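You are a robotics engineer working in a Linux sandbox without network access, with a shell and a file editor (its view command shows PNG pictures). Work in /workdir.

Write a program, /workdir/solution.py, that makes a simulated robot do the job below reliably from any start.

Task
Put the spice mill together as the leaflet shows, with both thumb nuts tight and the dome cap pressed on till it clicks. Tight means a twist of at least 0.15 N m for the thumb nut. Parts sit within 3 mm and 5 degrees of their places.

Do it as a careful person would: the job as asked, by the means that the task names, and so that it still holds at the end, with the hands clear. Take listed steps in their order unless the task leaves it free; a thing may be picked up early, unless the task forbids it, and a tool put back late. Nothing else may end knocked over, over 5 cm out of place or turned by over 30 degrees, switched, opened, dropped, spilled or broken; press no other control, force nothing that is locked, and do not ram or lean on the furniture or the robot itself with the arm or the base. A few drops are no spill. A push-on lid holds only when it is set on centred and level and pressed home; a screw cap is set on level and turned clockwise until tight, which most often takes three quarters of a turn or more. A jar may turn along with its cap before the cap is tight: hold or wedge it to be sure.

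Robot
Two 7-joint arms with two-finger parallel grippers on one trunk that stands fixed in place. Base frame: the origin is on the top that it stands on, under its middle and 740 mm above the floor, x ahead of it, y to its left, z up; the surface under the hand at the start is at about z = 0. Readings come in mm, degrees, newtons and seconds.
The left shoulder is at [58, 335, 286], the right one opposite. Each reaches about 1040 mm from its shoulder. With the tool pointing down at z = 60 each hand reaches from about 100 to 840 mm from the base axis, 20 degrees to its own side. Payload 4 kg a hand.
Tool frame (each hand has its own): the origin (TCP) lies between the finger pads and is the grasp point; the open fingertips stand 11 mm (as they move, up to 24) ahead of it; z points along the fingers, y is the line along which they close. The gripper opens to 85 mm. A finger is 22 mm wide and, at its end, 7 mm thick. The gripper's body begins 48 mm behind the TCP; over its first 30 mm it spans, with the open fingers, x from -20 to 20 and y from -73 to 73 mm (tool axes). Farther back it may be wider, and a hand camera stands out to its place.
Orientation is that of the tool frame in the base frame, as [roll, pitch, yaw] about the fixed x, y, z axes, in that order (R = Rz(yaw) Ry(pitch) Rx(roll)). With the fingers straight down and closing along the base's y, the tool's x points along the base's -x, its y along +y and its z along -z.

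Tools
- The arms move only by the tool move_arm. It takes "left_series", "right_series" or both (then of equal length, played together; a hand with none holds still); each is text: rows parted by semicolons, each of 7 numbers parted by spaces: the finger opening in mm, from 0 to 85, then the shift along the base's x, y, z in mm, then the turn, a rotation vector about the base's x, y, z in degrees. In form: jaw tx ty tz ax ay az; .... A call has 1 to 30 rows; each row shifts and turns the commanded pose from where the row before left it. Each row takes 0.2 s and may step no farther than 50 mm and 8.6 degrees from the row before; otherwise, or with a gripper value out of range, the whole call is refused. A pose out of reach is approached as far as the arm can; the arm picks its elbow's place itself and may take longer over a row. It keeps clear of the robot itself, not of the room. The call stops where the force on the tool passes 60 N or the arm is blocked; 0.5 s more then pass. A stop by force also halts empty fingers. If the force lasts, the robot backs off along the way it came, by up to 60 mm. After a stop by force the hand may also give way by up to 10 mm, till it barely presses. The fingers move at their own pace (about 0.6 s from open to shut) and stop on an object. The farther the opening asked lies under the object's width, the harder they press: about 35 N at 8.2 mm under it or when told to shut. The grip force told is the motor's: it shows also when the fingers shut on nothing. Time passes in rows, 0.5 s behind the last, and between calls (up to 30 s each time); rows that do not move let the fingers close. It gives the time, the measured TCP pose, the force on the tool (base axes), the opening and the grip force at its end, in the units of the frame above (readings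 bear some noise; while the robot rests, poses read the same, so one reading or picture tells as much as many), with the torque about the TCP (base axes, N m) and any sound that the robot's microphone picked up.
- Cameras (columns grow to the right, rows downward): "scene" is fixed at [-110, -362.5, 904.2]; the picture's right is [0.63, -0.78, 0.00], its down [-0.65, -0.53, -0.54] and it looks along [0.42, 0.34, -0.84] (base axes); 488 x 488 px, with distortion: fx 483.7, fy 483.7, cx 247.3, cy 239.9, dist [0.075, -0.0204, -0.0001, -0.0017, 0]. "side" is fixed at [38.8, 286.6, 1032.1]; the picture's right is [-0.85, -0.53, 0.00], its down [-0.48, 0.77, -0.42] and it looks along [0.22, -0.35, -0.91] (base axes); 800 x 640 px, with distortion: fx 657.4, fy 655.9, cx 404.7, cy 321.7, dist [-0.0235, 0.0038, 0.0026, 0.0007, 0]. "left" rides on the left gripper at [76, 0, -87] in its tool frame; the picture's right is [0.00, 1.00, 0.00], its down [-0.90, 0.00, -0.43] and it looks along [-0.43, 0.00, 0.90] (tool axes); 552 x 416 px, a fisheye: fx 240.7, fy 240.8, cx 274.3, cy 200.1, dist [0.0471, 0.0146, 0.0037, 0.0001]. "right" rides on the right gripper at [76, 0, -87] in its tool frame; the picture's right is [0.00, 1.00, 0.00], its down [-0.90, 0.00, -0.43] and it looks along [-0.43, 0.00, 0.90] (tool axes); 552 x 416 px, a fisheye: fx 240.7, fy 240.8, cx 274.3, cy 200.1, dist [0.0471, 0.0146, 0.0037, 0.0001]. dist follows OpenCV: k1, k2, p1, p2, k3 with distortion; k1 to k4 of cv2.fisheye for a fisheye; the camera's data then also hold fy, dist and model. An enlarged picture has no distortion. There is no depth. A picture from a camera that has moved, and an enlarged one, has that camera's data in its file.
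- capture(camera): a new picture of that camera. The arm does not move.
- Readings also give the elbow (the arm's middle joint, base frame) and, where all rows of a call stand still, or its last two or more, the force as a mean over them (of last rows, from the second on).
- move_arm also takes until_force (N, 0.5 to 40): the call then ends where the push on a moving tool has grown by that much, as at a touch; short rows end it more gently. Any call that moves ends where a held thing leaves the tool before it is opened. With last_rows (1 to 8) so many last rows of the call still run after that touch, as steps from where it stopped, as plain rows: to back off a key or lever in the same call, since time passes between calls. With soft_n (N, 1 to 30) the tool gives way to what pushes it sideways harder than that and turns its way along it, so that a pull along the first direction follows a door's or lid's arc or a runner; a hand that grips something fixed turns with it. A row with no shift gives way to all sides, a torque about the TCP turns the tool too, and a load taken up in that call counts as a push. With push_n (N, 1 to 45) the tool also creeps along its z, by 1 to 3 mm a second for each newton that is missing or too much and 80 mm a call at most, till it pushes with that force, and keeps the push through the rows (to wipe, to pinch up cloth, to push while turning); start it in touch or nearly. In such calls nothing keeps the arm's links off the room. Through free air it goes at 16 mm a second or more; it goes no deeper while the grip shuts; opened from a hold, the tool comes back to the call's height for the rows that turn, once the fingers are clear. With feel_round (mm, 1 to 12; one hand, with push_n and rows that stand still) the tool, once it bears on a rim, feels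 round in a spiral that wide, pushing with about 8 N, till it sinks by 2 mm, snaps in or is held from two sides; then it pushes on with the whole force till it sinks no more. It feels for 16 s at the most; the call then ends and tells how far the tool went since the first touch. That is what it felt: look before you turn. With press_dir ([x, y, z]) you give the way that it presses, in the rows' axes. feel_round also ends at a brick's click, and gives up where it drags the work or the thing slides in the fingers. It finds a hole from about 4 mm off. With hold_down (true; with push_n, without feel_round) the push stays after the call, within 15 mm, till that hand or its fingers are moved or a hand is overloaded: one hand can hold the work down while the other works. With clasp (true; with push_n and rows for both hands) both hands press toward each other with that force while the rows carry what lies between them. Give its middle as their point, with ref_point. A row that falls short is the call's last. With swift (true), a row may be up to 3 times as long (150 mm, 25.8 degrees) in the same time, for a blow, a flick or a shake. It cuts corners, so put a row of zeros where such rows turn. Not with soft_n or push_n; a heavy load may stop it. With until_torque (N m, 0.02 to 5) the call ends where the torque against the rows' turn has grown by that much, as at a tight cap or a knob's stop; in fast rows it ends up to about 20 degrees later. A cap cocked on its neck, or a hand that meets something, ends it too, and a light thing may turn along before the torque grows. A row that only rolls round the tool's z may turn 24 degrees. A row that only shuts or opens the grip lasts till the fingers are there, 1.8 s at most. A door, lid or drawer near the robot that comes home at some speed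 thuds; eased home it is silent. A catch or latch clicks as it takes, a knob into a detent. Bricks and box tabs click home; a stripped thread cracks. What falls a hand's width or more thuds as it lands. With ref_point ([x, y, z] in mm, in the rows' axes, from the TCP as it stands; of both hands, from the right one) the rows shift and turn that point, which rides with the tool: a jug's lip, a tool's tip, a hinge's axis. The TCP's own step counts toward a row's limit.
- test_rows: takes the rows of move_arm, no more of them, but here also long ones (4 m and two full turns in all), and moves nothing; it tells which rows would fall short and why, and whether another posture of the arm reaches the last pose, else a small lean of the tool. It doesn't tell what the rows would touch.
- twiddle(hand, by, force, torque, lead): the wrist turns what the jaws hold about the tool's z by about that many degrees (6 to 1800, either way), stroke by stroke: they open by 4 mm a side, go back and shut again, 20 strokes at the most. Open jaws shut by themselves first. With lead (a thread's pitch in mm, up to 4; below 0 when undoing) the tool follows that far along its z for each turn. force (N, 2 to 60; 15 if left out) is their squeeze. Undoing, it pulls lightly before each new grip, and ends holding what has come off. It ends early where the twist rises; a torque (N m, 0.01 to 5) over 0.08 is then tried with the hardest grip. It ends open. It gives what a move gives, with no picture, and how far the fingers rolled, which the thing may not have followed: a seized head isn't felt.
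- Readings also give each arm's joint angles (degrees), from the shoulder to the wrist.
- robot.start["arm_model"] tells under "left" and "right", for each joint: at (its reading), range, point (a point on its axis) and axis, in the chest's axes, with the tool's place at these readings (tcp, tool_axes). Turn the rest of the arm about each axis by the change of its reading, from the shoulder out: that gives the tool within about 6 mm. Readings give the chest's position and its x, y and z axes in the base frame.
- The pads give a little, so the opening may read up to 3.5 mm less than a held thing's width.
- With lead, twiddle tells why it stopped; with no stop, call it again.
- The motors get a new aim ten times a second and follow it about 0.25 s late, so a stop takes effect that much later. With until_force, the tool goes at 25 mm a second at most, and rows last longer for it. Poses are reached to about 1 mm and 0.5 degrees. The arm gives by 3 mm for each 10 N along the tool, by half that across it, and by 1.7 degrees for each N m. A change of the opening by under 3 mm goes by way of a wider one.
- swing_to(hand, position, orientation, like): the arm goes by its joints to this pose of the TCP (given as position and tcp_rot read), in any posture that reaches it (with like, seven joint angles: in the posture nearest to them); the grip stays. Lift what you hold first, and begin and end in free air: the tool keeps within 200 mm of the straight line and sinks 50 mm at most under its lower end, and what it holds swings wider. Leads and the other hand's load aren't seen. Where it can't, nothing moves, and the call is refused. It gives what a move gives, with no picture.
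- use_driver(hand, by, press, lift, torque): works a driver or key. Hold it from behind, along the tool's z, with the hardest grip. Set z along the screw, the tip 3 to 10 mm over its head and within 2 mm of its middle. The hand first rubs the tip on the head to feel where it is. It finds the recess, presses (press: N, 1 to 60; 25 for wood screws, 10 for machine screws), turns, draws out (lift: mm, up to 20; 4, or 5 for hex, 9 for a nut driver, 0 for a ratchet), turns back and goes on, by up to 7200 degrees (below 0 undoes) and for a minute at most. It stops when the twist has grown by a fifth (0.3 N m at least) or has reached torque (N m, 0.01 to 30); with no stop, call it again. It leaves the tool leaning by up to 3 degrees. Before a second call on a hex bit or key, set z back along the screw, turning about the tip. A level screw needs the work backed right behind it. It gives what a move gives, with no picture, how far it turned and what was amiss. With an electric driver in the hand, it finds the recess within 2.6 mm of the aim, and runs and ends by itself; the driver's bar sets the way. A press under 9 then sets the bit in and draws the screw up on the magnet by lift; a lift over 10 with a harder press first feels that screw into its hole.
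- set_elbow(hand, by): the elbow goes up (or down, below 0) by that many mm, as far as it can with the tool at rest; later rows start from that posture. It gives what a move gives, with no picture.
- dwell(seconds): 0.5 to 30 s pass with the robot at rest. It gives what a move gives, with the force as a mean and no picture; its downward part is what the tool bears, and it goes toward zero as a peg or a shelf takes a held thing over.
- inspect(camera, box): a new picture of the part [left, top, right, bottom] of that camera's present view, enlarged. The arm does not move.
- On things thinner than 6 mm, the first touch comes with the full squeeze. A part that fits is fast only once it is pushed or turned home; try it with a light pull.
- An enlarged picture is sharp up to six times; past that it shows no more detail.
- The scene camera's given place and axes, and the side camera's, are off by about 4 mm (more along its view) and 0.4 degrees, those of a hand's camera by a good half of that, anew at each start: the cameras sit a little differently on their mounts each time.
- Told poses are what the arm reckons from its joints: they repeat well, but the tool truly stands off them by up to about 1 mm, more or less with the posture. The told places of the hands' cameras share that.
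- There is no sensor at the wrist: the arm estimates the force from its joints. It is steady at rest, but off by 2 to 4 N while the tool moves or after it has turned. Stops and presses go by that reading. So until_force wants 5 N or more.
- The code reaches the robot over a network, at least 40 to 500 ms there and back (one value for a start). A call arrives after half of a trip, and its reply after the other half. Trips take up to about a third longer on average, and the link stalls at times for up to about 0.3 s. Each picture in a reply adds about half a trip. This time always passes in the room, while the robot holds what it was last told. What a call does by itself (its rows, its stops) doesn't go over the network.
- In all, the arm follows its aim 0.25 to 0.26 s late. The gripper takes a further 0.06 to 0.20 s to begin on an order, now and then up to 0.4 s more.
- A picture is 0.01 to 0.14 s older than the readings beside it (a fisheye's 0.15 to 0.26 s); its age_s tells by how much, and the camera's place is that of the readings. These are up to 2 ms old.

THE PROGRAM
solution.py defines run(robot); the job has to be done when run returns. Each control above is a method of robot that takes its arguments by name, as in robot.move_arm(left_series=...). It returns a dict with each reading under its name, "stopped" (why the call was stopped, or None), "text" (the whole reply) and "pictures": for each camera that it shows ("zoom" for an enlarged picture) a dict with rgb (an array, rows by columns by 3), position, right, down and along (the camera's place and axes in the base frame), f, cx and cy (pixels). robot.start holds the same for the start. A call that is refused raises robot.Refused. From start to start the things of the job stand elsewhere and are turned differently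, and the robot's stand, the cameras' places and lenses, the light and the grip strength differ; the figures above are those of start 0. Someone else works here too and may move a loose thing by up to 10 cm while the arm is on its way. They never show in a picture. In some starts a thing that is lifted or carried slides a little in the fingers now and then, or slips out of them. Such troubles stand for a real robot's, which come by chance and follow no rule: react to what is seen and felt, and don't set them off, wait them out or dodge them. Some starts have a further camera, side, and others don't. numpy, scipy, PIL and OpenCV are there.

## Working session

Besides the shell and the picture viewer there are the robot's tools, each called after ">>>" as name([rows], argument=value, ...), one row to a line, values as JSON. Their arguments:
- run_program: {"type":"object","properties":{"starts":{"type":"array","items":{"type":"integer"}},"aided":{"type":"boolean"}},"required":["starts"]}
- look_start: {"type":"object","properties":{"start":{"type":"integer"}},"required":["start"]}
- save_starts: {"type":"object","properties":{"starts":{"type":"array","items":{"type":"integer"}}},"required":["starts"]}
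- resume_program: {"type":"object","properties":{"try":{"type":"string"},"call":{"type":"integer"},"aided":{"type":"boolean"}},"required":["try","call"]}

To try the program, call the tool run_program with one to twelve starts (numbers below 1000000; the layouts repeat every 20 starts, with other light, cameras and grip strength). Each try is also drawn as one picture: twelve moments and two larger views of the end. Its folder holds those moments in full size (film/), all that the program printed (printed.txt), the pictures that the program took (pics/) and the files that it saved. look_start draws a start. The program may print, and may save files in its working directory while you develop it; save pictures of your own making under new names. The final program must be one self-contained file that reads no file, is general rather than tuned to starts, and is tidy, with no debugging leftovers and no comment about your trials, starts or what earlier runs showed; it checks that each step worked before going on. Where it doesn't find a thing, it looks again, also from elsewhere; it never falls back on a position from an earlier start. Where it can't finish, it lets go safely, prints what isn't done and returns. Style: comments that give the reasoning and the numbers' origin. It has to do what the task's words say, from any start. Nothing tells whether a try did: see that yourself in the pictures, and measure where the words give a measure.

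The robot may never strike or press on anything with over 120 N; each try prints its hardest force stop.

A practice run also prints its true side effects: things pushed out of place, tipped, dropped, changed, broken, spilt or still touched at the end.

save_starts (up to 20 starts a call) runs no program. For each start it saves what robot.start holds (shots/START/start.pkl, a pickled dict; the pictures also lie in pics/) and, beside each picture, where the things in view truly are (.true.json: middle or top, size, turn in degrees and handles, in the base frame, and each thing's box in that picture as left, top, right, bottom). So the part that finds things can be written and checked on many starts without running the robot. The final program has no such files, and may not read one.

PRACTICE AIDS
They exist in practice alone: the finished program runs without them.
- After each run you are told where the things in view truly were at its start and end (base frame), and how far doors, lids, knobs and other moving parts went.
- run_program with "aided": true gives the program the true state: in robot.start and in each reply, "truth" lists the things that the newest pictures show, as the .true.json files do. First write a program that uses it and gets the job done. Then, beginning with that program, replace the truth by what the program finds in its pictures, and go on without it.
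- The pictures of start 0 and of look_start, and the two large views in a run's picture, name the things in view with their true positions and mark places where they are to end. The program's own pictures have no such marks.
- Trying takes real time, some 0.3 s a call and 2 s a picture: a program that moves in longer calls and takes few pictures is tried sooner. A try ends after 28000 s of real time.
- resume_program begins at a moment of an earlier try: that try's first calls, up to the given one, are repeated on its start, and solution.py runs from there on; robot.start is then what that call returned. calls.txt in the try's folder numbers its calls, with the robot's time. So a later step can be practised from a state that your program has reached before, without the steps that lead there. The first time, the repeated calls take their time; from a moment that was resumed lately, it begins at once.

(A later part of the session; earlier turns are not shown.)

```bash
cd /workdir && cat src/60_room.py src/70_survey.py
```

```text
# ----------------------------------------------------------------------------
# The table: what is known to be where, and how to get about between it.
# ----------------------------------------------------------------------------

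WHEREVER_THE_BOX_IS = Shape([Lathe([(170, 0), (170, TALLEST)])], spacing=8)  # once it has been moved by up to 10 cm


class Thing:
    """A part and its pose: in the base frame when loose, in the box's when fitted, in the tool's when held."""

    def __init__(self, name, T, width=None):
        self.name, self.shape, self.pose, self.width = name, SHAPES[name], T, width

    @property
    def middle(self):
        return apply(self.pose, self.shape.centre)

    def covers(self, point):
        """Whether the point lies within the thing's outline, seen from above."""
        sides = ConvexHull(apply(self.pose, self.shape.hull)[:, :2]).equations
        return (sides @ (point[0], point[1], 1)).max() < 0


class Room:
    def __init__(self, robot):
        self.last_seen, self.failed_picks = {}, []
        self.arms = [Arm(robot, side, self.last_seen) for side in ("left", "right")]
        self.fixtures = [(TRUNK, np.eye(4))] + [(COLUMN, shift(*arm.shoulder[:2])) for arm in self.arms]
        self.table = np.array([(-200.0, -800.0), (900.0, 800.0)])  # two corners; walls stand behind it and to its left
        self.leaflet, self.loose, self.fitted = None, [], []
        self.front_known = self.box_moved = False

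    def known(self, name):
        return next((thing for thing in self.loose if thing.name == name), None)

    def on_mill(self, name, x=0.0):
        return next((thing for thing in self.fitted if thing.name == name and abs(thing.pose[0, 3] - x) < 9), None)

    @property
    def box(self):
        return self.known("box")

    def other(self, arm):
        return self.arms[arm is self.arms[0]]

    def bodies(self, without=()):
        bodies = self.fixtures + [(thing.shape, thing.pose) for thing in self.loose if thing not in without]
        return bodies + [(thing.shape, self.box.pose @ thing.pose) for thing in self.fitted
                         if self.box and thing not in without]

    def screens(self, arm, without=()):
        """All that may stand in the way of that arm's camera."""
        screens = self.bodies(without) + [(hand_shape(a.opening), a.tool) for a in self.arms]
        if arm.load and arm.load not in without:
            screens.append((arm.load.shape, arm.tool @ arm.load.pose))
        return screens

    def look(self, arm, points, without=()):
        return View(arm.zoom(points), arm.tool @ arm.mount, self.screens(arm, without), arm.table_tone)


class Space:
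    """What one arm has to keep clear of, while the other one waits at home."""

    def __init__(self, room, arm, without=()):
        other = room.other(arm)
        self.arm, self.walls, self.other_links = arm, room.table[1], other.links(other.home_joints)
        self.columns = [arm.shoulder[:2], other.shoulder[:2]]
        bodies = room.bodies(without) + [(hand_shape(OPEN), other.home)]
        if room.box_moved:
            bodies.append((WHEREVER_THE_BOX_IS, room.box.pose))
        self.cloud = np.vstack([apply(T, shape.cloud) for shape, T in bodies])

    def gap(self, shape, T):
        """The distance (up to 30 mm) from a body to the nearest thing other than the table."""
        near = self.cloud[((self.cloud - apply(T, shape.centre)) ** 2).sum(1) < (shape.radius + 30) ** 2]
        near = apply(inverse(T), near)
        near = near[((near > shape.low - 30) & (near < shape.high + 30)).all(1)]
        to_wall = (self.walls - apply(T, shape.hull)[:, :2].max(0)).min()
        return min(30, to_wall, shape.distance(near).min() if len(near) else 30)

    def is_free(self, tool, opening, load, margin):
        """Whether the hand and its load keep that margin to everything, the table included."""
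        bodies = [(hand_shape(round(opening)), tool)] + ([(load.shape, tool @ load.pose)] if load else [])
        return all(min(apply(T, shape.hull)[:, 2].min(), self.gap(shape, T)) >= margin for shape, T in bodies)

    def walk(self, joints, poses):
        """The joints after going through the poses, or None if a joint, a wall or the other arm is in the way."""
        arm = self.arm
        for a, b in zip([arm.forward(joints)[0]] + poses, poses):
            for T in poses_between(a, b, 45, 12):
                joints = arm.follow(joints, T)
                if joints is None or (joints < arm.limits[:, 0] + 2).any() or (joints > arm.limits[:, 1] - 2).any():
                    return None
                links = arm.links(joints)  # they are about 100 mm thick
                if (links[:, :2] > self.walls - 75).any() or cdist(links, self.other_links).min() < 115:
                    return None
        return joints

    def reaches(self, tool, opening):
        """Whether the arm gets there from home, coming down from above."""
        arm = self.arm
        if cdist(apply(tool, hand_shape(opening).hull)[:, :2], self.columns).min() < 70:
            return False  # the robot keeps its hands some 20 mm off the arms' columns
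        way = self.sweep(arm.home_joints, arm.home, tool, max(tool[2, 3] + 20, CRUISE), 60)
        return self.walk(arm.home_joints, way + [tool]) is not None

    def sweep(self, joints, start, end, level, step):
        """Tool poses that sweep round the arm's column, at that level if in reach, without winding up the wrist."""
        arm = self.arm

        def polar(T, near_roll):
            out, yaw = T[:3, 3] - arm.shoulder, yaw_of(T)
            lean = rotation_vector(T @ inverse(downward(0, 0, 0, yaw)))
            yaw = heading(arm.span(T)) + near_roll + wrap(yaw - heading(arm.span(T)) - near_roll)
            return np.r_[norm(out[:2]), heading(out), yaw, lean]

        a, b = polar(start, arm.sense * joints[6]), polar(end, 0)
        length = max(math.hypot(b[0] - a[0], math.radians(b[1] - a[1]) * max(a[0], b[0])), 2 * norm(b[2:] - a[2:]))
        poses = []
        for radius, azimuth, yaw, *lean in np.linspace(a, b, math.ceil(length / step) + 2):
            T = pose(arm.shoulder + radius * rotation(azimuth * Z) @ X) @ turn(*lean) @ downward(0, 0, 0, yaw)
            span = arm.span(T)
            low, high = T[2, 3] - span[2] + np.sqrt(np.maximum(np.square(SPANS) - span[:2] @ span[:2], 0))
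            T[2, 3] = min(max(level, low) if norm(span[:2]) < SPANS[0] else level, high)
            poses.append(T)
        return poses

    def route(self, joints, start, end, opening, load=None):
        """The sweep from start to end, lifted over whatever stands between."""
        # A part is carried no higher than it must be; an empty hand stays above all that may have been moved.
        level, step, poses = max(min(start[2, 3], end[2, 3]), 0 if load else CRUISE), 16, []
        for T in self.sweep(joints, start, end, level, step):
            lifted = (shift(z=up) @ T for up in [*range(0, 420 - int(T[2, 3]), 10), *range(-10, -100, -10)])
            poses.append(next((U for U in lifted if self.is_free(U, opening, load, 18)), T))
        heights, along = np.array([T[2, 3] for T in poses]), step * np.arange(len(poses))
        heights[[0, -1]] = np.maximum(heights[[0, -1]], (start[2, 3], end[2, 3]))
        ramped = (heights - np.maximum(np.abs(along[:, None] - along) - step, 0)).max(1)
        return [shift(z=z - T[2, 3]) @ T for z, T in zip(ramped, poses)] + [end]

    def vantage(self, tool, thing, opening, load):
        """A free pose, turned like `tool` if that can be, with the camera as straight over the thing as it can be.

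        Seen from straight above and with the same turn of the hand, errors of height and of the mount drop out.
        """
        level = downward(0, 0, 0, yaw_of(tool))
        points = thinned(apply(thing.pose, thing.shape.cloud), 40)
        for axes, aside, back, up in itertools.product((level, tool), (0, 110, -110), (0, 35, 70), (200, 235, 270, 310)):
            eye = thing.middle + level[:3, :3] @ (back, aside, -up)
            T = pose(eye - axes[:3, :3] @ self.arm.mount[:3, 3], axes)
            sight = apply(inverse(T @ self.arm.mount), thing.middle)
            in_view = -0.7 < sight[1] / sight[2] < 0 < sight[2]  # between the picture's top and the fingertips
            if load:
                to_load = inverse(T @ load.pose)
                in_view &= load.shape.hides(apply(to_load, points), apply(to_load, eye)).mean() < 0.3
            if in_view and self.arm.strain(T) < np.inf and self.is_free(T, opening, load, 20) and self.reaches(T, opening):
                return T
        return tool @ shift(z=-110)


def go(room, arm, target, jaw=None):
    """Take a hand, with what it holds, to a pose in free air. The other arm is sent home first."""
    go_home(room, room.other(arm))
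    space, opening = Space(room, arm), max(arm.opening, jaw or 0)
    straight = poses_between(arm.aim, target, 10, 5)
    if (len(straight) < 18 and space.walk(arm.joints, [target]) is not None
            and all(space.is_free(T, jaw or arm.opening, arm.load, 6) for T in straight[:-1])):
        arm.creep(target, jaw)
        return
    poses = space.route(arm.joints, arm.aim, target, opening, arm.load)
    if space.walk(arm.joints, poses) is None:
        go_home(room, arm)
        poses = space.route(arm.joints, arm.aim, target, opening, arm.load)
        if space.walk(arm.joints, poses) is None:
            raise Setback(f"the {arm.side} arm has no way there")
    bottom = lowest(arm.load.shape, target @ arm.load.pose) if arm.load else lowest(hand_shape(0), target)
    wary = np.clip(TALLEST - bottom, 0, max(poses[-2][2, 3] - target[2, 3], 0))
    arm.move(*poses[:-2:2], poses[-2], shift(z=wary) @ target, jaw=jaw, rest=int(wary == 0))
    if wary:
        arm.creep(target)


def go_home(room, arm):
    if norm(arm.aim - arm.home) > 0.01:
        space = Space(room, arm)
        poses = space.route(arm.joints, arm.aim, arm.home, arm.opening, arm.load)
        if space.walk(arm.joints, poses) is None:
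            arm.move(shift(z=max(0, CRUISE + 60 - arm.aim[2, 3])) @ arm.aim)  # a swing may sink by 50 mm
        else:
            arm.move(*poses[:-1:2], arm.home)
        if np.abs(arm.joints - arm.home_joints).max() > 6:
            arm.swing_home()


def hover_over(room, spot, height, yaws=range(0, 360, 30)):
    """Bring a hand, and so its camera, over a spot: the one that holds something, else the one with the easier way."""
    options = []
    for arm, yaw, up in itertools.product([arm for arm in room.arms if arm.load] or room.arms, yaws, (0, 70)):
        T = downward(spot[0], spot[1], height + up, yaw)
        options.append((arm.strain(T) + norm(T - arm.aim) / 200 + up / 20, arm, T))
    spaces = {arm: Space(room, arm) for arm in room.arms}
    for cost, arm, T in sorted(options, key=first):
        opening = arm.opening if arm.load else OPEN
        if cost < np.inf and spaces[arm].is_free(T, opening, arm.load, 20) and spaces[arm].reaches(T, opening):
            try:
                go(room, arm, T, jaw=None if arm.load else OPEN)
                return arm
            except Setback:
                break
    return None


# ----------------------------------------------------------------------------
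# Finding things: wide pictures tell where the table isn't bare, enlarged ones what lies there.
# ----------------------------------------------------------------------------

CELL = 2.5
FLOOR_PLAN = np.moveaxis(np.mgrid[-200:900:CELL, -800:800:CELL, 0:1][..., 0], 0, -1)
KIT = ["box", "holder", "drawer", "ring", "spindle", "hopper", "bridge", "nut", "nut", "collar", "crank", "cap"]
# Spots that bring all of the table steeply under a camera, the likeliest first.
LOOKOUTS = [(330, 0), (330, 280), (330, -280), (110, 150), (110, -150), (500, 400), (500, -400),
            (220, 450), (220, -480), (-40, 170), (-40, -170)]
# In enlarged pictures a part's own shape reaches a likelihood of 0.5 to 0.9, and a wrong one seldom 0.45.
LIKELY, SURE = 0.4, 0.58


def missing(room):
    names = list(KIT)
    for thing in room.loose + room.fitted + [arm.load for arm in room.arms if arm.load]:
        names.remove(thing.name)
    return names


def from_above(view, mask):
    """A mask of a picture, laid on the table's plane."""
    pixels = view.project(FLOOR_PLAN)
    in_lens = norm(pixels - view.size / 2, axis=-1) < 0.47 * view.size[0]
    return (sample(np.float32(mask), pixels) > 0.5) & view.shows(pixels) & in_lens


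def wide_view(room, arm):
    view = View(arm.robot.capture(camera=arm.side)["pictures"][arm.side], arm.tool @ arm.mount, room.screens(arm))
    if arm.table_tone is None:  # most of what lies under the hand is bare table
        under = (norm(FLOOR_PLAN[..., :2] - arm.tool[:2, 3], axis=-1) < 200) & from_above(view, ~view.covered())
        arm.table_tone = np.median(sample(view.tone, view.project(FLOOR_PLAN))[under], 0)
    view.table_tone = arm.table_tone
    return view


def find_furniture(room, views):
    """The table reaches as far as its wood shows; the leaflet's foot is a 420 mm wide notch in that wood."""
    wood = np.any([from_above(view, (view.likeness("table") > 0.5) & ~view.covered()) for view in views], axis=0)
    labels, _ = ndimage.label(ndimage.binary_opening(wood, iterations=4))
    cells = FLOOR_PLAN[labels == np.bincount(labels[labels > 0]).argmax()]
    room.table = np.array([cells[:, :2].min(0), cells[:, :2].max(0)])
    wood = wood[FLOOR_PLAN[:, 0, 0] < room.table[1, 0] - 50]  # its back edge is no notch
    window = FLOOR_PLAN[:57, :193] - FLOOR_PLAN[20, 96]
    matches = []
    for yaw in np.arange(-7.5, 8, 0.75):
        x, y, _ = np.moveaxis(np.abs(apply(shift(x=-30) @ turn(z=-yaw), window)), -1, 0)
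        foot = (x < 30) & (y < 210)
        rim = (apply(turn(z=-yaw), window)[..., 0] < 60) & (x < 50) & (y < 230) & ~foot
        _, score, _, (column, row) = cv2.minMaxLoc(
            cv2.matchTemplate(np.float32(wood), np.float32(rim) - np.float32(foot), cv2.TM_CCORR))
        matches.append((score, pose(FLOOR_PLAN[row + 20, column + 96]) @ turn(z=yaw)))
    room.leaflet = max(matches, key=first)[1]
    room.fixtures += [(shape, room.leaflet @ T) for shape, T in LEAFLET]


def on_table(room, points):
    """Whether points lie on the table and off the leaflet, whose drawings look like the parts."""
    x, y, _ = np.moveaxis(apply(inverse(room.leaflet), points), -1, 0)
    within = (points[..., :2] > room.table[0] + 10) & (points[..., :2] < room.table[1] - 10)
    return within.all(-1) & ((x < -4) | (np.abs(y) > 214))


def identify(view, names, spot, reach, fallen):
    """The likeliest (likelihood, name, pose) for what lies at a spot. Likely sizes and upright poses go first."""
    names = sorted(set(names), key=lambda name: abs(math.log(SHAPES[name].radius / reach)))
    ways = [(name, (0, 0, 0)) for name in names] + [(name, lean) for name in names for lean in RESTS[name] if fallen]
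    best = (0.0, None, None)
    for name, lean in ways:
        if best[0] < SURE or name == best[1] or (SHAPES[name].radius < 20 and SHAPES[best[1]].radius < 20):
            score, T = recognise(view, name, ways_to_lie(name, lean, spot), reach)
            best = max(best, (score, name, T), key=first)
    return best


def is_taken(room, point):
    return any(thing.covers(point) for thing in room.loose)


def scan(room, arm, fallen):
    """Enlarge the unexplained patches near the hand, and note down what is sure.

    Gives the (promise, spot) of each patch that wants a better look, and guesses at what lies right under the hand.
    """
    view = wide_view(room, arm)
    # Shadows and glare differ from the table too, but they have no sharp edges.
    odd = (view.likeness("table") < 0.5) & ndimage.binary_dilation(norm(view.grain(1.0), axis=-1) > 0.45, iterations=3)
    distance = norm(FLOOR_PLAN[..., :2] - arm.tool[:2, 3], axis=-1)
    untried = on_table(room, FLOOR_PLAN) & (distance < 1.1 * view.eye[2])
    doubts, guesses = [], []
    while missing(room):
        view.screens = room.screens(arm)
        labels, _ = ndimage.label(ndimage.binary_opening(from_above(view, odd & ~view.covered()) & untried))
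        patches = [(distance[labels == k].mean(), labels == k)
                   for k, cells in enumerate(np.bincount(labels.ravel())) if k and cells * CELL ** 2 > 100]
        for away, patch in sorted(patches, key=first):
            spot = (FLOOR_PLAN[patch].min(0) + FLOOR_PLAN[patch].max(0)) / 2
            reach, score = np.ptp(FLOOR_PLAN[patch], axis=0).max() / 2 + 10, LIKELY - 0.03
            if reach < 190 and away < 0.65 * view.eye[2]:
                close = room.look(arm, np.vstack([around(spot, reach + 25), spot + 115 * Z]))
                score, name, T = identify(close, missing(room), spot, reach, fallen or away < 60)
                score *= bool(name) and on_table(room, apply(T, SHAPES[name].centre))
                if score > SURE:
                    thing = Thing(name, T)  # a small find inside a large one was a piece of it, such as its knob
                    room.loose = [other for other in room.loose if not thing.covers(other.middle)] + [thing]
                    break
                if score > LIKELY and away < 60:
                    guesses.append((score, Thing(name, T)))
            doubts.append((score, spot))
            untried &= ~patch
        else:
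            break
    return doubts, guesses


def survey(room, name=None, near=None):
    """Look over the table, beginning `near`, till such a part is found (or every part, if none is named)."""
    lookouts = [np.r_[spot, 0.0] for spot in LOOKOUTS]
    if near is not None:
        lookouts = [near] + sorted(lookouts, key=lambda spot: norm(spot - near))
    # Each errand is (promise, spot, height of the hand). The first lookouts rank just under a likely find. Guesses
    # are believed once every doubtful patch has been looked at; the other lookouts come after that.
    errands = [(LIKELY * (k < (1 if name else 3)) - 0.001 * k, spot, 320) for k, spot in enumerate(lookouts)]
    visited, guesses = [], []
    while errands and len(visited) < 25:
        errands.sort(key=first, reverse=True)
        promise, spot, height = errands.pop(0)
        if promise < 0:
            for _, thing in sorted(guesses, key=first, reverse=True):
                if thing.name in missing(room) and not is_taken(room, thing.middle):
                    room.loose.append(thing)
        if room.known(name) or not missing(room):
            return
        if height < 320:
            if is_taken(room, spot) or any(norm(spot - earlier) < 45 for earlier in visited):
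                continue
            visited.append(spot)
        if arm := hover_over(room, spot, height):
            doubts, more = scan(room, arm, fallen=bool(name))
            errands, guesses = errands + [(promise, spot, 220) for promise, spot in doubts], guesses + more


def search_mill(room, name):
    """Look for a part that has landed on the mill: on the plinth, the lid, the ring or the bridge, or on the spindle."""
    box = room.box
    if arm := hover_over(room, box.middle, 270):
        view = room.look(arm, around(box.middle + 30 * Z, 120))
        score, _, T = max((identify(view, [name], apply(box.pose, z * Z), 70, True) for z in (8.5, 59, 72, 114, 140)),
                          key=first)
        if score > SURE and not any(norm((box.pose @ thing.pose - T)[:2, 3]) < 15
                                    for thing in room.fitted if thing.name == name):
            room.loose.append(Thing(name, T))


def find_front(room):
    """From above the box looks the same both ways round. Its front is the side that isn't walnut in the middle."""
    box = room.box
    for out in sorted((box.pose[:3, 1], -box.pose[:3, 1]), key=lambda out: norm(box.middle + 170 * out - (300, 0, 0))):
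        arm = hover_over(room, box.middle + 160 * out, 230, heading(out) + np.array([-90, -45, 45, 90]))
        if arm:
            view = room.look(arm, around(box.middle, 85), [box])
            _, box.pose = recognise(view, "box", [box.pose, box.pose @ turn(z=180)], 8)
            facing = box.pose @ turn(z=180 * (box.pose[:3, 1] @ out > 0))
            middle, sides = (np.median(sample(view.tone, view.project(apply(facing, [[(x, -46, 33) for x in xs]]))), 1)
                             for xs in (range(-24, 25, 6), (-48, -42, -36, 36, 42, 48)))
            box.pose = facing @ turn(z=180 * (norm(middle - sides) < 0.25))
            room.front_known = True
            return


def follow_box(room):
    """Find the box again, with all that is on it, after it has been pushed or moved."""
    box, last = room.box, room.box.pose
    for spot in apply(last, [(0, 0, 0), (0, -90, 0), (90, 0, 0), (-90, 0, 0)]):
        if arm := hover_over(room, spot, 340):
            view, found = room.look(arm, around(last[:3, 3], 230)), []
            for _, box.pose in search(view, box.shape, [last @ turn(z=yaw) for yaw in range(-84, 85, 7)], 130)[:6]:
                view.screens = room.screens(arm, [box])
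                found.append(recognise(view, "box", [box.pose], 0))
            score, box.pose = max(found + [(SURE, last)], key=first)
            if score > SURE:
                room.box_moved = False
                return
    raise Setback("the box is nowhere to be seen")
```

```bash
cd /workdir && cat src/80_plan.py src/85_hands.py
```

```text
# ----------------------------------------------------------------------------
# Planning: where to grip a part, and where the hand has room to put it.
# ----------------------------------------------------------------------------

SPARE = 10  # mm by which the fingers open wider than the part

# Where parts are held: a point between the pads, the line of closing, the width, and how far past the point the
# fingertips reach. A part's first hold keeps the fingertips just clear of the mill when the part is on its seat.
HOLDS = {
    "box": [((0, y, 55.5), Y, 28, 2) for y in (34, -34)],
    "drawer": [((0, -29.5, 24), X, 58, 9), ((0, 13, 20), X, 54, 9), ((0, 50.5, 26), Y, 4, 6)],
    "ring": [((0, 0, 14), Y, 44, 5)],
    "spindle": [((0, 0, z), Y, 8, 12) for z in (78, 55, 42)],
    "hopper": [((0, 0, 39), Y, 58, 6)],
    "bridge": [((0, 0, 4.5), Y, 18, 3.3), ((0, 3, 4.5), Z, 9, 4), ((30, 0, 4.5), Y, 18, 3.3)],
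    "nut": [((0, 0, 9), Y, 23, 5)],
    "collar": [((0, 0, 14), Y, 18, 8)],
    "crank": [((34, 0, 4.5), Y, 16, 3.3), ((63.5, 0, 29), X, 23, 5), ((63.5, 0, 29), Y, 23, 5)],
    "cap": [((0, 0, 6), Y, 18, 4.8)],
}
Grip = collections.namedtuple("Grip", "cost width tool for_fitting")
Plan = collections.namedtuple("Plan", "cost arm grip tool")


@functools.cache
def grips(name):
    """All grips of a part, with the tool's pose in the part's frame. Leaning and shallow ones serve fallen parts."""
    found = []
    for rank, (point, axis, width, depth) in enumerate(HOLDS[name]):
        sides = (1, -1) if name in PERIOD else (1,)
        for side, pitch, reach, aside in itertools.product(sides, range(-180, 180, 10), (depth, 1.5), (0, -5, 5)):
            y, z = side * axis, rotation(pitch * axis) @ (-Y if axis is Z else -Z)
            tool = pose(point, np.c_[np.cross(y, z), y, z]) @ shift(aside, 0, reach - fingertip(width))
            if hand_shape(width + SPARE).distance(apply(inverse(tool), SHAPES[name].cloud)).min() > 1:
                cost = 2 * rank + 3 * (reach < depth) + 3 * bool(aside)
                # The spindle can't be stood up on the table, so it is fitted in whatever grip it was picked up.
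                for_fitting = name == "spindle" or cost == pitch == 0
                looks_away = tool[:2, 0] @ point[:2] > 10  # the camera is on the side away from the end that is fitted
                found.append(Grip(cost + 5 * looks_away, width, tool, for_fitting))
    return found


def alike(name, T):
    """All poses in which a part at T looks the same. Those of a leaning round part include ones with y level."""
    if name not in PERIOD and not is_upright(T):
        T = T @ turn(z=heading(T[2]))
    flips = [np.eye(4)] + [turn_about(SHAPES[name].centre, (180, 0, 0))] * (name in ALIKE_UPSIDE_DOWN)
    return np.array([T @ turn(z=yaw) @ flip for yaw in range(0, 360, PERIOD.get(name, 15)) for flip in flips])


def easiest(space, tools, width, limit=np.inf):
    """Of an array of tool poses, the (cost, pose) with the easiest posture and the most room on the way down."""
    costs = space.arm.strain(tools) + np.where(lowest(hand_shape(width), tools) > 0.9, 0, np.inf)
    best = (np.inf, None)
    for k in np.argsort(costs):
        if costs[k] >= min(best[0], limit):
            break
        gaps = np.array([space.gap(hand_shape(width + SPARE), shift(z=up) @ tools[k]) for up in (0, 10, 30, 60)])
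        cost = costs[k] + ((np.maximum(10 - gaps[:2], 0) / 4) ** 2).sum()
        if gaps.min() > 0.5 and cost < min(best[0], limit) and space.reaches(tools[k], width + SPARE):
            best = (cost, tools[k])
    return best


def plan_pick(room, thing, sequel):
    """The best way to take a thing, or None; `sequel(space, grip)` is the cost of what is to be done with it."""
    poses, options = alike(thing.name, thing.pose), []
    for space in (Space(room, arm, [thing]) for arm in room.arms):
        for grip in grips(thing.name):
            tools = poses @ grip.tool
            tools = tools[(np.abs(tools[:, 2, 1]) < 0.3) & (lowest(hand_shape(grip.width), tools) > 0.9)]
            # What has failed on a thing that still lies there isn't tried again.
            for failed in room.failed_picks:
                tools = tools[(norm(tools[:, :3, 3] - failed[:3, 3], axis=1) > 8) | (tools[:, :3, 0] @ failed[:3, 0] < 0.9)]
            if len(tools):
                options.append((grip.cost + space.arm.strain(tools).min(), space, grip, tools))
    best = Plan(np.inf, None, None, None)
    for least, space, grip, tools in sorted(options, key=first):
        if least < best.cost and least + (later := sequel(space, grip)) < best.cost:
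            cost, tool = easiest(space, tools, grip.width, best.cost - grip.cost - later)
            best = min(best, Plan(grip.cost + later + cost, space.arm, grip, tool), key=first)
    return best if best.arm else None


def landing(name, grip_tool, width):
    """The (cost, tool pose) for leaving a held part at the origin, as near to upright as the grip allows.

    A part falls onto its base by itself from a lean of 20 degrees, the flat bridge from 45.
    """
    best = (np.inf, None)
    for lean in [(0, 0, 0)] * (name != "spindle") + RESTS[name]:
        for T in alike(name, resting(name, lean)):
            fingers = (T @ grip_tool)[:3, 2]
            tilt = angle_between(fingers, -Z)
            left = np.clip(tilt - 35, 0, 45 if name == "bridge" else 20)
            if tilt - left < 56:
                T = turn(*(left * unit(np.cross(fingers, -Z)))) @ T
                T = shift(z=-lowest(SHAPES[name], T)) @ T
                drop = max(0, 1.1 - lowest(hand_shape(width), T @ grip_tool))
                cost = norm(lean) / 1.5 + ((tilt - left) / 15) ** 2 + left / 5 + drop ** 2 / 4
                best = min(best, (cost, shift(z=drop) @ T @ grip_tool), key=first)
    return best


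def free_spots(space, near, radius):
    """Spots in easy reach of both arms for a part of that radius, the roomiest and nearest first."""
    spots = np.mgrid[200:470:30, -270:280:30, 0:1].reshape(3, -1).T
    spots = spots[cdist(spots[:, :2], space.columns).min(1) > 220]
    spare = cdist(spots[:, :2], space.cloud[space.cloud[:, 2] < 160, :2]).min(1) - radius
    order = np.argsort(norm(spots[:, :2] - near[:2], axis=1) / 10 - np.minimum(spare, 75))
    return spots[order[spare[order] > 8]]


# The room in front of the box that the drawer and the hand pass through.
DRAWER_WAY = Shape([Block(47, (-166, -56), (2, 45)), Block(68, (-170, -40), (45, 200))], spacing=8)
# Before it goes in, the drawer stands on the table, 3.5 mm short of the plinth.
DRAWER_READY = shift(y=-112)


def drawer_can_enter(spaces, box_pose, margin):
    tools = box_pose @ DRAWER_READY @ np.array([grip.tool for grip in grips("drawer") if grip.for_fitting])
    return (spaces[0].gap(DRAWER_WAY, box_pose) > margin
            and any(easiest(space, tools, HOLDS["drawer"][0][2])[0] < np.inf for space in spaces))


def box_moves(room):
    """Poses to which the box can be slid so that the drawer can enter, the smallest move first."""
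    box = room.box
    around_box = Space(room, room.arms[0], [box])
    spaces = [Space(room, arm, [box, room.known("drawer")]) for arm in room.arms]
    berth = min(3, around_box.gap(box.shape, box.pose) - 0.5)  # something may lean on it to begin with
    moves = itertools.product(range(-150, 151, 15), range(-150, 151, 15), range(-96, 97, 8))
    for x, y, yaw in sorted(moves, key=lambda move: (math.hypot(*move[:2]) / 45) ** 4 + (move[2] / 26) ** 4):
        T = shift(x, y) @ box.pose @ turn(z=yaw)
        if (spaces[0].gap(DRAWER_WAY, T) > 6 and around_box.gap(box.shape, T) > 12
                and all(around_box.gap(box.shape, step) > berth for step in poses_between(box.pose, T, 10, 8))
                and drawer_can_enter(spaces, T, 6)):
            yield T


# ----------------------------------------------------------------------------
# Taking parts and putting them down.
# ----------------------------------------------------------------------------

# Of a thing that is where it was, 0.75 or more of the outline is found; of the pale drawer, 0.5.
STILL_THERE = 0.3


def forget(room, thing, why="isn't where it was"):
    """Have a thing looked for afresh."""
    if thing is room.box:
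        room.box_moved = True
    else:
        room.loose.remove(thing)
        room.last_seen[thing.name] = thing.middle
    raise Setback(f"the {thing.name} {why}")


def framing(shape, T):
    return apply(T, shape.hull + 8 * unit(shape.hull - shape.centre))


def nudged(thing):
    return [turn_about(thing.middle, (0, 0, yaw)) @ thing.pose for yaw in (0, -5, 5, -10, 10)]


def look_down_at(room, arm, thing, tool):
    """Correct a thing's pose by a picture from straight above, taken with the hand turned like `tool`."""
    opening = arm.opening if arm.load else OPEN
    go(room, arm, Space(room, arm).vantage(tool, thing, opening, arm.load), None if arm.load else OPEN)
    view = room.look(arm, around(thing.middle, thing.shape.radius + 14), [thing])
    score, T = recognise(view, thing.name, nudged(thing), 12)
    if score < (SURE if thing is room.box else LIKELY - 0.1):
        forget(room, thing)
    thing.pose = T
    return view


def look_again_at(room, arm, thing, earlier=None):
    """Correct a thing's pose by a picture from where the hand is. With an earlier view, its height comes out too."""
    view = room.look(arm, framing(thing.shape, thing.pose), [thing])
    if len(view.outline(thing.shape, thing.pose)) < 60:  # the hand hides it
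        return
    sights, spread = [(view, thing.shape)], play(thing.name, thing.pose)
    T, found = fit(sights, thing.pose, pose(thing.middle), spread, 4)
    for _, start in search(view, thing.shape, nudged(thing), 15)[:3] if found < 0.7 else []:
        elsewhere, more = fit(sights, start, pose(thing.middle), spread, 5)
        if more > found + 0.1:
            T, found = elsewhere, more
    if found < (0.55 if thing is room.box else STILL_THERE):  # half of a box that slid along still matches
        forget(room, thing)
    if earlier and norm(T - thing.pose) < 3:
        spread[2] = 2
        T, _ = fit(sights + [(earlier, thing.shape)], T, pose(thing.middle), spread, 1.5)
    thing.pose = T


def look_in_hand(room, arm):
    """Correct the pose of the held part: it may have slid down between the pads, or turned between them."""
    load, pads = arm.load, arm.tool @ shift(z=fingertip(arm.load.width) - 6)
    T = arm.tool @ load.pose
    view = room.look(arm, framing(load.shape, T), [load])
    deepest = apply(T, load.shape.hull)[:, 2].max() - lowest(hand_shape(load.width), arm.tool)
    fits = []
    for pitch, down in itertools.product((0, -9, 9, -18, 18), range(0, int(np.clip(deepest, 1, 40)), 4)):
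        start = shift(z=-down) @ pads @ turn(y=pitch) @ inverse(pads) @ T
        seen, found = fit([(view, load.shape)], start, pads, [1.2, 0.3, 3, 0.3, 5, 0.3], 3)
        fits.append((found - 0.08 * bool(down or pitch), seen))
        if found > (0.5 if load.name == "drawer" else 0.85):
            break
    found, seen = max(fits, key=first)
    if found < STILL_THERE:
        raise Setback(f"the {load.name} doesn't sit in the fingers as it should")
    load.pose = inverse(arm.tool) @ seen


def shuts_on(arm, width):
    arm.move(jaw=0, rest=1)
    return width - 4 < arm.width < width + 2


def grasp(room, thing, plan):
    """Look at a thing from above and from close by, then come down on it and shut the fingers."""
    arm, grip, relative = plan.arm, plan.grip, inverse(thing.pose) @ plan.tool
    room.failed_picks.append(plan.tool)
    view = look_down_at(room, arm, thing, plan.tool)
    top = apply(thing.pose, thing.shape.hull)[:, 2].max()
    go(room, arm, shift(z=top + 14 - lowest(hand_shape(grip.width), plan.tool)) @ thing.pose @ relative, grip.width + SPARE)
    look_again_at(room, arm, thing, view)
    tool = thing.pose @ relative
    arm.move(shift(z=arm.aim[2, 3] - tool[2, 3]) @ tool)
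    if arm.move(tool, speed=20, rest=1, until_force=1.5 * TOUCH) and arm.tool[2, 3] > tool[2, 3] + 2:
        forget(room, thing, "was in the fingers' way")
    if not shuts_on(arm, grip.width):
        forget(room, thing, "wasn't between the fingers")
    room.failed_picks.clear()
    return tool


def pick(room, thing, plan):
    arm, tool = plan.arm, grasp(room, thing, plan)
    room.loose.remove(thing)
    # The pads centre the part and square it up; along them, it stays where the hand's reading puts it.
    off = apply(inverse(arm.tool), tool[:3, 3]) * (1, 0, 1)
    arm.load = Thing(thing.name, pose(off) @ inverse(plan.grip.tool), plan.grip.width)
    arm.move(shift(z=35) @ arm.aim, speed=50)
    return arm


def let_go(arm, rise):
    arm.load = None
    arm.move(jaw=min(arm.opening + SPARE, OPEN), rest=1)
    arm.move(shift(z=rise) @ arm.aim, speed=60, rest=1)


def set_down(room, arm):
    """Leave the held part on a free spot. It is looked for afresh, since it may tip or roll."""
    load, space = arm.load, Space(room, arm)
    _, tool = landing(load.name, inverse(load.pose), load.width)
    if tool is None:
        tool = pose(axes=arm.aim)
        tool[2, 3] = max(-lowest(load.shape, tool @ load.pose), 2 - lowest(hand_shape(load.width), tool))
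    turned = np.array([turn(z=yaw) @ tool for yaw in range(0, 360, 15)])
    for spot in free_spots(space, arm.tool[:3, 3], load.shape.radius):
        _, tool = easiest(space, pose(spot) @ turned, load.width)
        if tool is not None:
            go(room, arm, shift(z=12) @ tool)
            arm.move(shift(z=0.5) @ tool, speed=10, rest=1, until_force=TOUCH)
            room.last_seen[load.name] = spot
            let_go(arm, 80)
            return
    raise Setback(f"there is no free spot for the {load.name}")


def lost_at_mill(room, name):
    spot = room.last_seen.get(name)
    return room.box and spot is not None and norm((spot - room.box.middle)[:2]) < 130


def find(room, name):
    if room.box_moved:
        follow_box(room)
    if not room.known(name) and lost_at_mill(room, name):
        search_mill(room, name)
    if not room.known(name):
        survey(room, name, room.last_seen.get(name))
    if not room.known(name):
        if room.box:
            room.last_seen[name] = room.box.middle
        # It may have been taken for another part, so the next search begins with no small part known.
        room.loose = [thing for thing in room.loose if thing.shape.radius > 30]
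        raise Setback(f"the {name} is nowhere to be seen")
    if room.box and not room.front_known:
        find_front(room)
    return room.known(name)


def take(room, name, seats):
    """Pick a part up so that it can go to one of the seats (poses in the box's frame).

    A part that has fallen over, or lies where the hand can only lean in, is first stood up on a free spot.
    """
    def fitting(space, grip):
        return easiest(space, room.box.pose @ seats @ grip.tool, grip.width)[0] if grip.for_fitting else np.inf

    for _ in range(5):
        thing = find(room, name)
        find(room, "box")
        if plan := plan_pick(room, thing, fitting):
            return pick(room, thing, plan)
        if not (plan := plan_pick(room, thing, lambda space, grip: landing(name, grip.tool, grip.width)[0])):
            break
        set_down(room, pick(room, thing, plan))
    room.failed_picks.clear()
    raise Setback(f"the {name} can't be gripped where it lies")
```

```bash
cd /workdir && cat src/90_job.py; cat dev/tail.py; cat lg.sh lv.sh lx.sh
```

```text
# ----------------------------------------------------------------------------
# The job, in the leaflet's order.
# ----------------------------------------------------------------------------

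# For each part that goes on from above, its heights in the box's frame when seated and when clear of the mill.
FITS = {
    "ring": (52, 66),
    "spindle": (47, 79),
    "hopper": (59.4, 162),
    "bridge": (104.5, 162),
    "nut": (119.5, 132),
    "collar": (114, 162),
    "crank": (137, 162),
    "cap": (147, 163),
}
DRAWER_SEAT = shift(0, -19.5, 12)
NUT_TIGHT_Z = 114
NUT_PITCH = 0.8
# N m. The wrist's estimate may be 0.15 too high, so a nut that feels snug gets a last, firm turn: there the pads slip.
SNUG, FIRM = 0.22, 0.45
SQUARE_PLAY = 7  # degrees either way, of the 5.7 mm square in the crank's hole; the free crank droops by as much
CAP_PUSH = 7  # mm past the seat; the arm gives 3 mm for 10 N, so this presses with about 20 N
# The fits have 0.4 to 0.6 mm of play, and friction leaves the arm as far off its aim. A part that catches is
# therefore tried again, at points 0.5 mm apart on a sunflower spiral.
TRIES = [0.3 * math.sqrt(max(k - 1, 0)) * rotation(137.5 * k * Z) @ X for k in range(24)]
ATTEMPTS = 10


def seat_of(name, x=0.0):
    return shift(x, 0, FITS[name][0])


def shows_seated(room, arm, name, seat):
    """Whether a picture from where the hand is shows the part within 3 mm and 5 degrees of its seat."""
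    look_again_at(room, arm, room.box)
    part = Thing(name, room.box.pose @ seat @ turn(y=SQUARE_PLAY * (name == "crank")))
    view = room.look(arm, around(part.middle, part.shape.radius + 10), [room.on_mill(name, seat[0, 3])])
    spread = [1, 4, 0, 0, 0, 2] if name == "drawer" else [1, 1, 4, 3, 3, 3]  # of the drawer only the front shows
    seen, found = fit([(view, part.shape)], part.pose, pose(part.middle, room.box.pose), spread, 4)
    off, spin = Thing(name, seen).middle - part.middle, step_between(part.pose, seen)[1]
    return found > 0.7 and norm(off) < 3 and norm(spin) < 5


def is_seated(room, name, seat, arm=None):
    """Note a part down as fitted if it is seen on its seat: from where that arm is, or else from above the mill."""
    if not (arm and shows_seated(room, arm, name, seat)):
        arm = hover_over(room, apply(find(room, "box").pose, seat[:3, 3] + (0, -45, 0)), CRUISE + 10)
        if not (arm and shows_seated(room, arm, name, seat)):
            return False
    room.fitted = [thing for thing in room.fitted if thing is not room.on_mill(name, seat[0, 3])] + [Thing(name, seat)]
    return True


def square_yaw(room, arm):
    """How the spindle's square is turned in the box's frame, within 45 degrees of zero.

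    Its outline alone looks the same for a turn either way, so it is looked at from two sides.
    """
    spindle = room.on_mill("spindle")
    T, views = room.box.pose @ spindle.pose, []
    top = apply(T, SQUARE.centre)
    for aside in (-30, 30):
        go(room, arm, pose(top, arm.aim) @ shift(-50, aside, -52))
        views.append(room.look(arm, around(top, 14), [spindle]))
    fits = [fit([(view, SQUARE) for view in views], T @ turn(z=yaw), T, [1, 1, 1, 0, 0, 10], 1.2)
            for yaw in range(-45, 45, 15)]
    return wrap(heading((inverse(room.box.pose) @ max(fits, key=second)[0])[:3, 0]), 90)


def feel_onto(room, arm, seat):
    """Lower the held part till it bears on its seat. Where it catches higher up, lift it and try a little aside."""
    name = arm.load.name
    seated, _ = FITS[name]
    # The cap only goes halfway down its pin: eased further, it would click before it has levelled the drooping crank.
    aim, enough = (seated + 2.5, seated + 4.7) if name == "cap" else (seated - 3, seated + 2.2)

    def tool_at(height, aside):
        return room.box.pose @ pose(aside + (height - seated) * Z) @ seat @ inverse(arm.load.pose)

    def height():
        return seated + (inverse(room.box.pose) @ arm.tool @ arm.load.pose - seat)[2, 3]

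    caught, k = np.inf, 0
    while k < len(TRIES):
        arm.move(tool_at(height(), TRIES[k]))
        arm.move(tool_at(aim, TRIES[k]), speed=6, rest=1, until_force=TOUCH)
        if height() < enough:
            return
        k, caught = 1 if height() < caught - 4 else k + 1, min(caught, height())
        arm.move(shift(z=3.5) @ arm.aim, speed=20)
        if k % 4 == 1:
            look_in_hand(room, arm)
        if k % 12 == 1:
            look_again_at(room, arm, room.box)
    raise Setback(f"the {name} doesn't go onto its seat")


def put_on(room, name, x=0.0):
    """Fit a part from above."""
    seated, clear = FITS[name]
    seat = seat_of(name, x)
    if lost_at_mill(room, name) and is_seated(room, name, seat):
        return
    arm = take(room, name, alike(name, seat))
    _, tool = easiest(Space(room, arm), room.box.pose @ alike(name, seat) @ inverse(arm.load.pose), arm.load.width)
    if tool is None:
        raise Setback(f"there is no room to fit the {name}")
    goal = inverse(room.box.pose) @ tool @ arm.load.pose
    view = look_down_at(room, arm, room.box, tool)
    look_in_hand(room, arm)
    yaw = square_yaw(room, arm) if name == "crank" else 0
    goal = goal @ turn(z=yaw)
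    go(room, arm, shift(z=clear - seated) @ room.box.pose @ goal @ inverse(arm.load.pose))
    look_again_at(room, arm, room.box, view)
    look_in_hand(room, arm)
    feel_onto(room, arm, goal)
    if name == "bridge":  # the crank's weight will lean the spindle its way, so the bridge takes up its play the other way
        arm.move(pose(room.box.pose[:3, :3] @ (-1, 0, 1.5)) @ arm.tool, rest=2)
    if name == "crank":  # the leaflet shows it along the bridge; going a little past that brings the spindle in line too
        start, past = shift(z=1.5) @ arm.aim, -yaw - math.copysign(SQUARE_PLAY, yaw)
        way = np.r_[np.linspace(0, past, 16), np.linspace(past, -yaw, 4)]
        arm.move(*[turn_about(room.box.pose[:3, 3], angle * Z) @ start for angle in way], rest=2)
    if name == "cap":
        arm.move(shift(z=-CAP_PUSH) @ room.box.pose @ goal @ inverse(arm.load.pose), speed=50, rest=3)
    room.last_seen[name] = room.box.middle
    let_go(arm, max(clear - seated, 25))
    if not is_seated(room, name, seat, arm) and not (name == "cap" and arm.heard_click):
        raise Setback(f"the {name} isn't on its seat")
    del room.last_seen[name]


def clear_front(room):
    """Slide the box a little if the drawer has no room to go in."""
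    box, drawer = find(room, "box"), find(room, "drawer")
    if drawer_can_enter([Space(room, arm, [box, drawer]) for arm in room.arms], box.pose, 1):
        return
    for T in itertools.islice(box_moves(room), 8):
        def sliding(space, grip):
            return easiest(space, T[None] @ grip.tool, grip.width)[0] if tilt_of(grip.tool) > 179 else np.inf

        if plan := plan_pick(room, box, sliding):
            arm = plan.arm
            grasp(room, box, plan)
            arm.move(shift(z=arm.aim[2, 3] + 0.5 - (T @ plan.grip.tool)[2, 3]) @ T @ plan.grip.tool, speed=30, rest=2)
            box.pose = T
            let_go(arm, 90)
            look_down_at(room, arm, box, arm.aim)
            return
    raise Setback("there is no room in front of the box")


def put_drawer_in(room):
    """Slide the drawer in till the fingers, which hold its front, are about to meet the box."""
    clear_front(room)
    arm, box = take(room, "drawer", DRAWER_READY[None]), room.box
    drawer, level_grip = arm.load, inverse(arm.load.pose)
    view = look_down_at(room, arm, box, box.pose @ DRAWER_READY @ level_grip)
    look_in_hand(room, arm)
    go(room, arm, box.pose @ shift(z=18) @ DRAWER_READY @ inverse(drawer.pose))
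    look_again_at(room, arm, box, view)
    # With 2.3 mm of headroom it has to be level to under a degree. No picture tells that, but the table makes it so.
    arm.move(box.pose @ DRAWER_READY @ inverse(drawer.pose), speed=10, rest=1, until_force=TOUCH)
    arm.load, room.last_seen["drawer"] = None, (box.pose @ DRAWER_READY)[:3, 3]
    arm.move(jaw=drawer.width + SPARE, rest=1)
    arm.move(box.pose @ DRAWER_READY @ level_grip, rest=2)
    if not shuts_on(arm, drawer.width):
        raise Setback("the drawer wasn't between the fingers")
    arm.load, drawer.pose = drawer, inverse(level_grip)

    def tool_at(depth):
        return box.pose @ shift(0, depth, 13.1) @ DRAWER_READY @ level_grip

    arm.move(tool_at(0), speed=30)
    try:
        for depth in (22, 48, 78):  # the light box gives way before a touch can be felt, so it is watched instead
            before = box.pose
            stopped = arm.move(tool_at(depth), speed=15, rest=1, until_force=2 * TOUCH)
            look_again_at(room, arm, box)
            if stopped or (inverse(before) @ box.pose)[1, 3] > depth / 5:
                raise Setback("the drawer caught on the box")
    except Setback:
        if arm.load:
            arm.move(tool_at(0), speed=30)
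        raise
    let_go(arm, 60)
    room.fitted.append(Thing("drawer", shift(0, depth, 12) @ DRAWER_READY))


def hand_for(room, tools, width):
    """The arm that takes one of the tool poses (in the box's frame) most easily, and that pose."""
    box = find(room, "box")
    cost, tool, arm = min(((*easiest(Space(room, arm), box.pose @ tools, width), arm) for arm in room.arms), key=first)
    if tool is None:
        raise Setback("neither hand has room at the mill")
    return arm, inverse(box.pose) @ tool


def push_drawer_home(room):
    # The side of the shut fingers, 11 mm from the TCP, meets the knob, which ends 52.5 mm before the drawer's origin.
    tools = np.array([DRAWER_SEAT @ downward(0, -88.5, 36, yaw) for yaw in (-90, 90)])
    arm, tool = hand_for(room, tools, 0)
    view = look_down_at(room, arm, room.box, room.box.pose @ tool)
    go(room, arm, room.box.pose @ tool, jaw=0)
    look_again_at(room, arm, room.box, view)
    arm.move(room.box.pose @ shift(y=28) @ tool, speed=10, rest=1, until_force=2 * TOUCH)
    arm.move(room.box.pose @ tool, room.box.pose @ shift(z=70) @ tool, speed=60, rest=1)
    if not is_seated(room, "drawer", DRAWER_SEAT, arm):
        raise Setback("the drawer isn't home")


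def tighten(room, x):
    width = HOLDS["nut"][0][2]
    # With the fingertips at 120 mm the pads cover the knurl all the way down, and the knuckles clear the spindle.
    tools = np.array([downward(x, 0, 120 + fingertip(width), yaw) for yaw in range(0, 360, 30)])
    arm, tool = hand_for(room, tools, width)
    view = look_down_at(room, arm, room.box, room.box.pose @ tool)
    for _ in range(5):  # a call makes about two and a half of the six turns
        go(room, arm, room.box.pose @ shift(z=25) @ tool, jaw=width + SPARE)
        look_again_at(room, arm, room.box, view)
        view = None
        if arm.move(room.box.pose @ shift(z=25) @ tool, room.box.pose @ tool, speed=20, rest=1, until_force=1.5 * TOUCH):
            raise Setback("the fingers met something beside the nut")
        tight = arm.twiddle(1800, torque=SNUG, lead=NUT_PITCH) < np.inf
        if tight:
            arm.twiddle(25, torque=FIRM, lead=NUT_PITCH, force=60)
            tight = arm.twiddle(90, torque=SNUG, lead=NUT_PITCH, force=60) < 45
        arm.move(shift(z=25) @ arm.aim, jaw=width + SPARE, speed=60, rest=1)
        if tight and is_seated(room, "nut", shift(x, 0, NUT_TIGHT_Z), arm):
            return
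    raise Setback("the nut doesn't come tight")


def press_cap(room):
    """If the cap hasn't clicked as it went on, press on it with the shut fingers."""
    if any(arm.heard_click for arm in room.arms):
        return
    top = FITS["cap"][0] + SHAPES["cap"].high[2] + fingertip(0)
    arm, tool = hand_for(room, np.array([downward(0, 0, top + 12, yaw) for yaw in range(0, 360, 30)]), 0)
    go(room, arm, room.box.pose @ tool, jaw=0)
    look_again_at(room, arm, room.box)
    arm.creep(room.box.pose @ shift(z=-7) @ tool)
    arm.move(room.box.pose @ shift(z=-12 - 1.5 * CAP_PUSH) @ tool, speed=50, rest=3)
    arm.move(shift(z=50) @ arm.aim, speed=60)
    if not arm.heard_click:
        raise Setback("the cap didn't click")


def get_ready(room):
    for arm in room.arms:
        arm.set_home(370, 0, 330)
        arm.move(shift(z=380 - arm.aim[2, 3]) @ arm.aim, pose(arm.home[:3, 3] + 50 * Z, arm.aim))
    views = []
    for arm in room.arms:
        arm.swing_home()
        arm.calibrate()
    for arm, pitch in itertools.product(room.arms, (12, -20)):
        arm.move(arm.home @ turn(y=pitch), rest=2)
        views.append(wide_view(room, arm))
    find_furniture(room, views)
    for arm in room.arms:  # from now on each waits high up and swung outward, as far as the wall allows
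        arm.set_home(330, min(120 * np.sign(arm.shoulder[1]), room.table[1, 1] - 115 - arm.shoulder[1]), 410)


def stand_back(room):
    for arm in room.arms:
        go_home(room, arm)


STEPS = [
    ("get ready", get_ready),
    ("look over the table", survey),
    ("put the drawer in", put_drawer_in),
    ("push the drawer home", push_drawer_home),
    ("fit the grinding ring", put_on, "ring"),
    ("fit the spindle", put_on, "spindle"),
    ("fit the hopper", put_on, "hopper"),
    ("fit the bridge", put_on, "bridge"),
    ("put the first thumb nut on", put_on, "nut", -POST_X),
    ("tighten the first thumb nut", tighten, -POST_X),
    ("put the second thumb nut on", put_on, "nut", POST_X),
    ("tighten the second thumb nut", tighten, POST_X),
    ("fit the collar", put_on, "collar"),
    ("fit the crank", put_on, "crank"),
    ("put the dome cap on", put_on, "cap"),
    ("press the dome cap home", press_cap),
]


def recover(room):
    """After a setback: hands up and empty."""
    for arm in room.arms:
        if arm.aim[2, 3] < CRUISE:
            if not arm.load:
                arm.move(jaw=min(arm.opening + 4, OPEN))
            arm.move(shift(z=CRUISE + 10 - arm.aim[2, 3]) @ arm.aim, speed=50)
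        if arm.load:
            set_down(room, arm)


def manages(room, words, step, *arguments):
    for attempt in range(ATTEMPTS):
        try:
            if attempt:
                recover(room)
            step(room, *arguments)
            return True
        except Setback as setback:
            print(f"Trying to {words}: {setback}.")
    return False


def do_steps(room, steps):
    for k, step in enumerate(steps):
        if not manages(room, *step):
            print("Not done:", ", ".join(words for words, *_ in steps[k:]))
            manages(room, "let go", recover)
            break
    else:
        print("The mill is put together.")
    manages(room, "stand back", stand_back)


def run(robot):
    do_steps(Room(robot), STEPS)


# ---- development harness
import sys;sys.path.insert(0,'/workdir/dev')
import harness
run=harness.wrap(globals())
#!/bin/sh
# lg.sh run pattern
for d in /workdir/runs/$1*; do echo "== $(basename $d)"; grep -E "$2" $d/log.txt | cut -c1-${3:-170}; done
#!/bin/sh
# lv.sh run from-pattern : vision/step lines
for d in /workdir/runs/$1*; do echo "== $(basename $d)"; sed -n "/${2:-.}/,/${3:-^END}/p" $d/log.txt | grep '^[^0-9]' | sed 's/np.float64//; s/look_//; s/  */ /g; s/-0\. /0 /g; s/0\. /0 /g' | cut -c1-200; done
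#!/bin/sh
cat /workdir/runs/$1*/log.txt | grep -v -E "^[0-9]+ (inspect|capture)" | sed 's/| q.*//; s/stopped in.*FORCE.*/STOP/; s/\.0\([],]\)/\1/g' | cut -c1-${2:-200}
```

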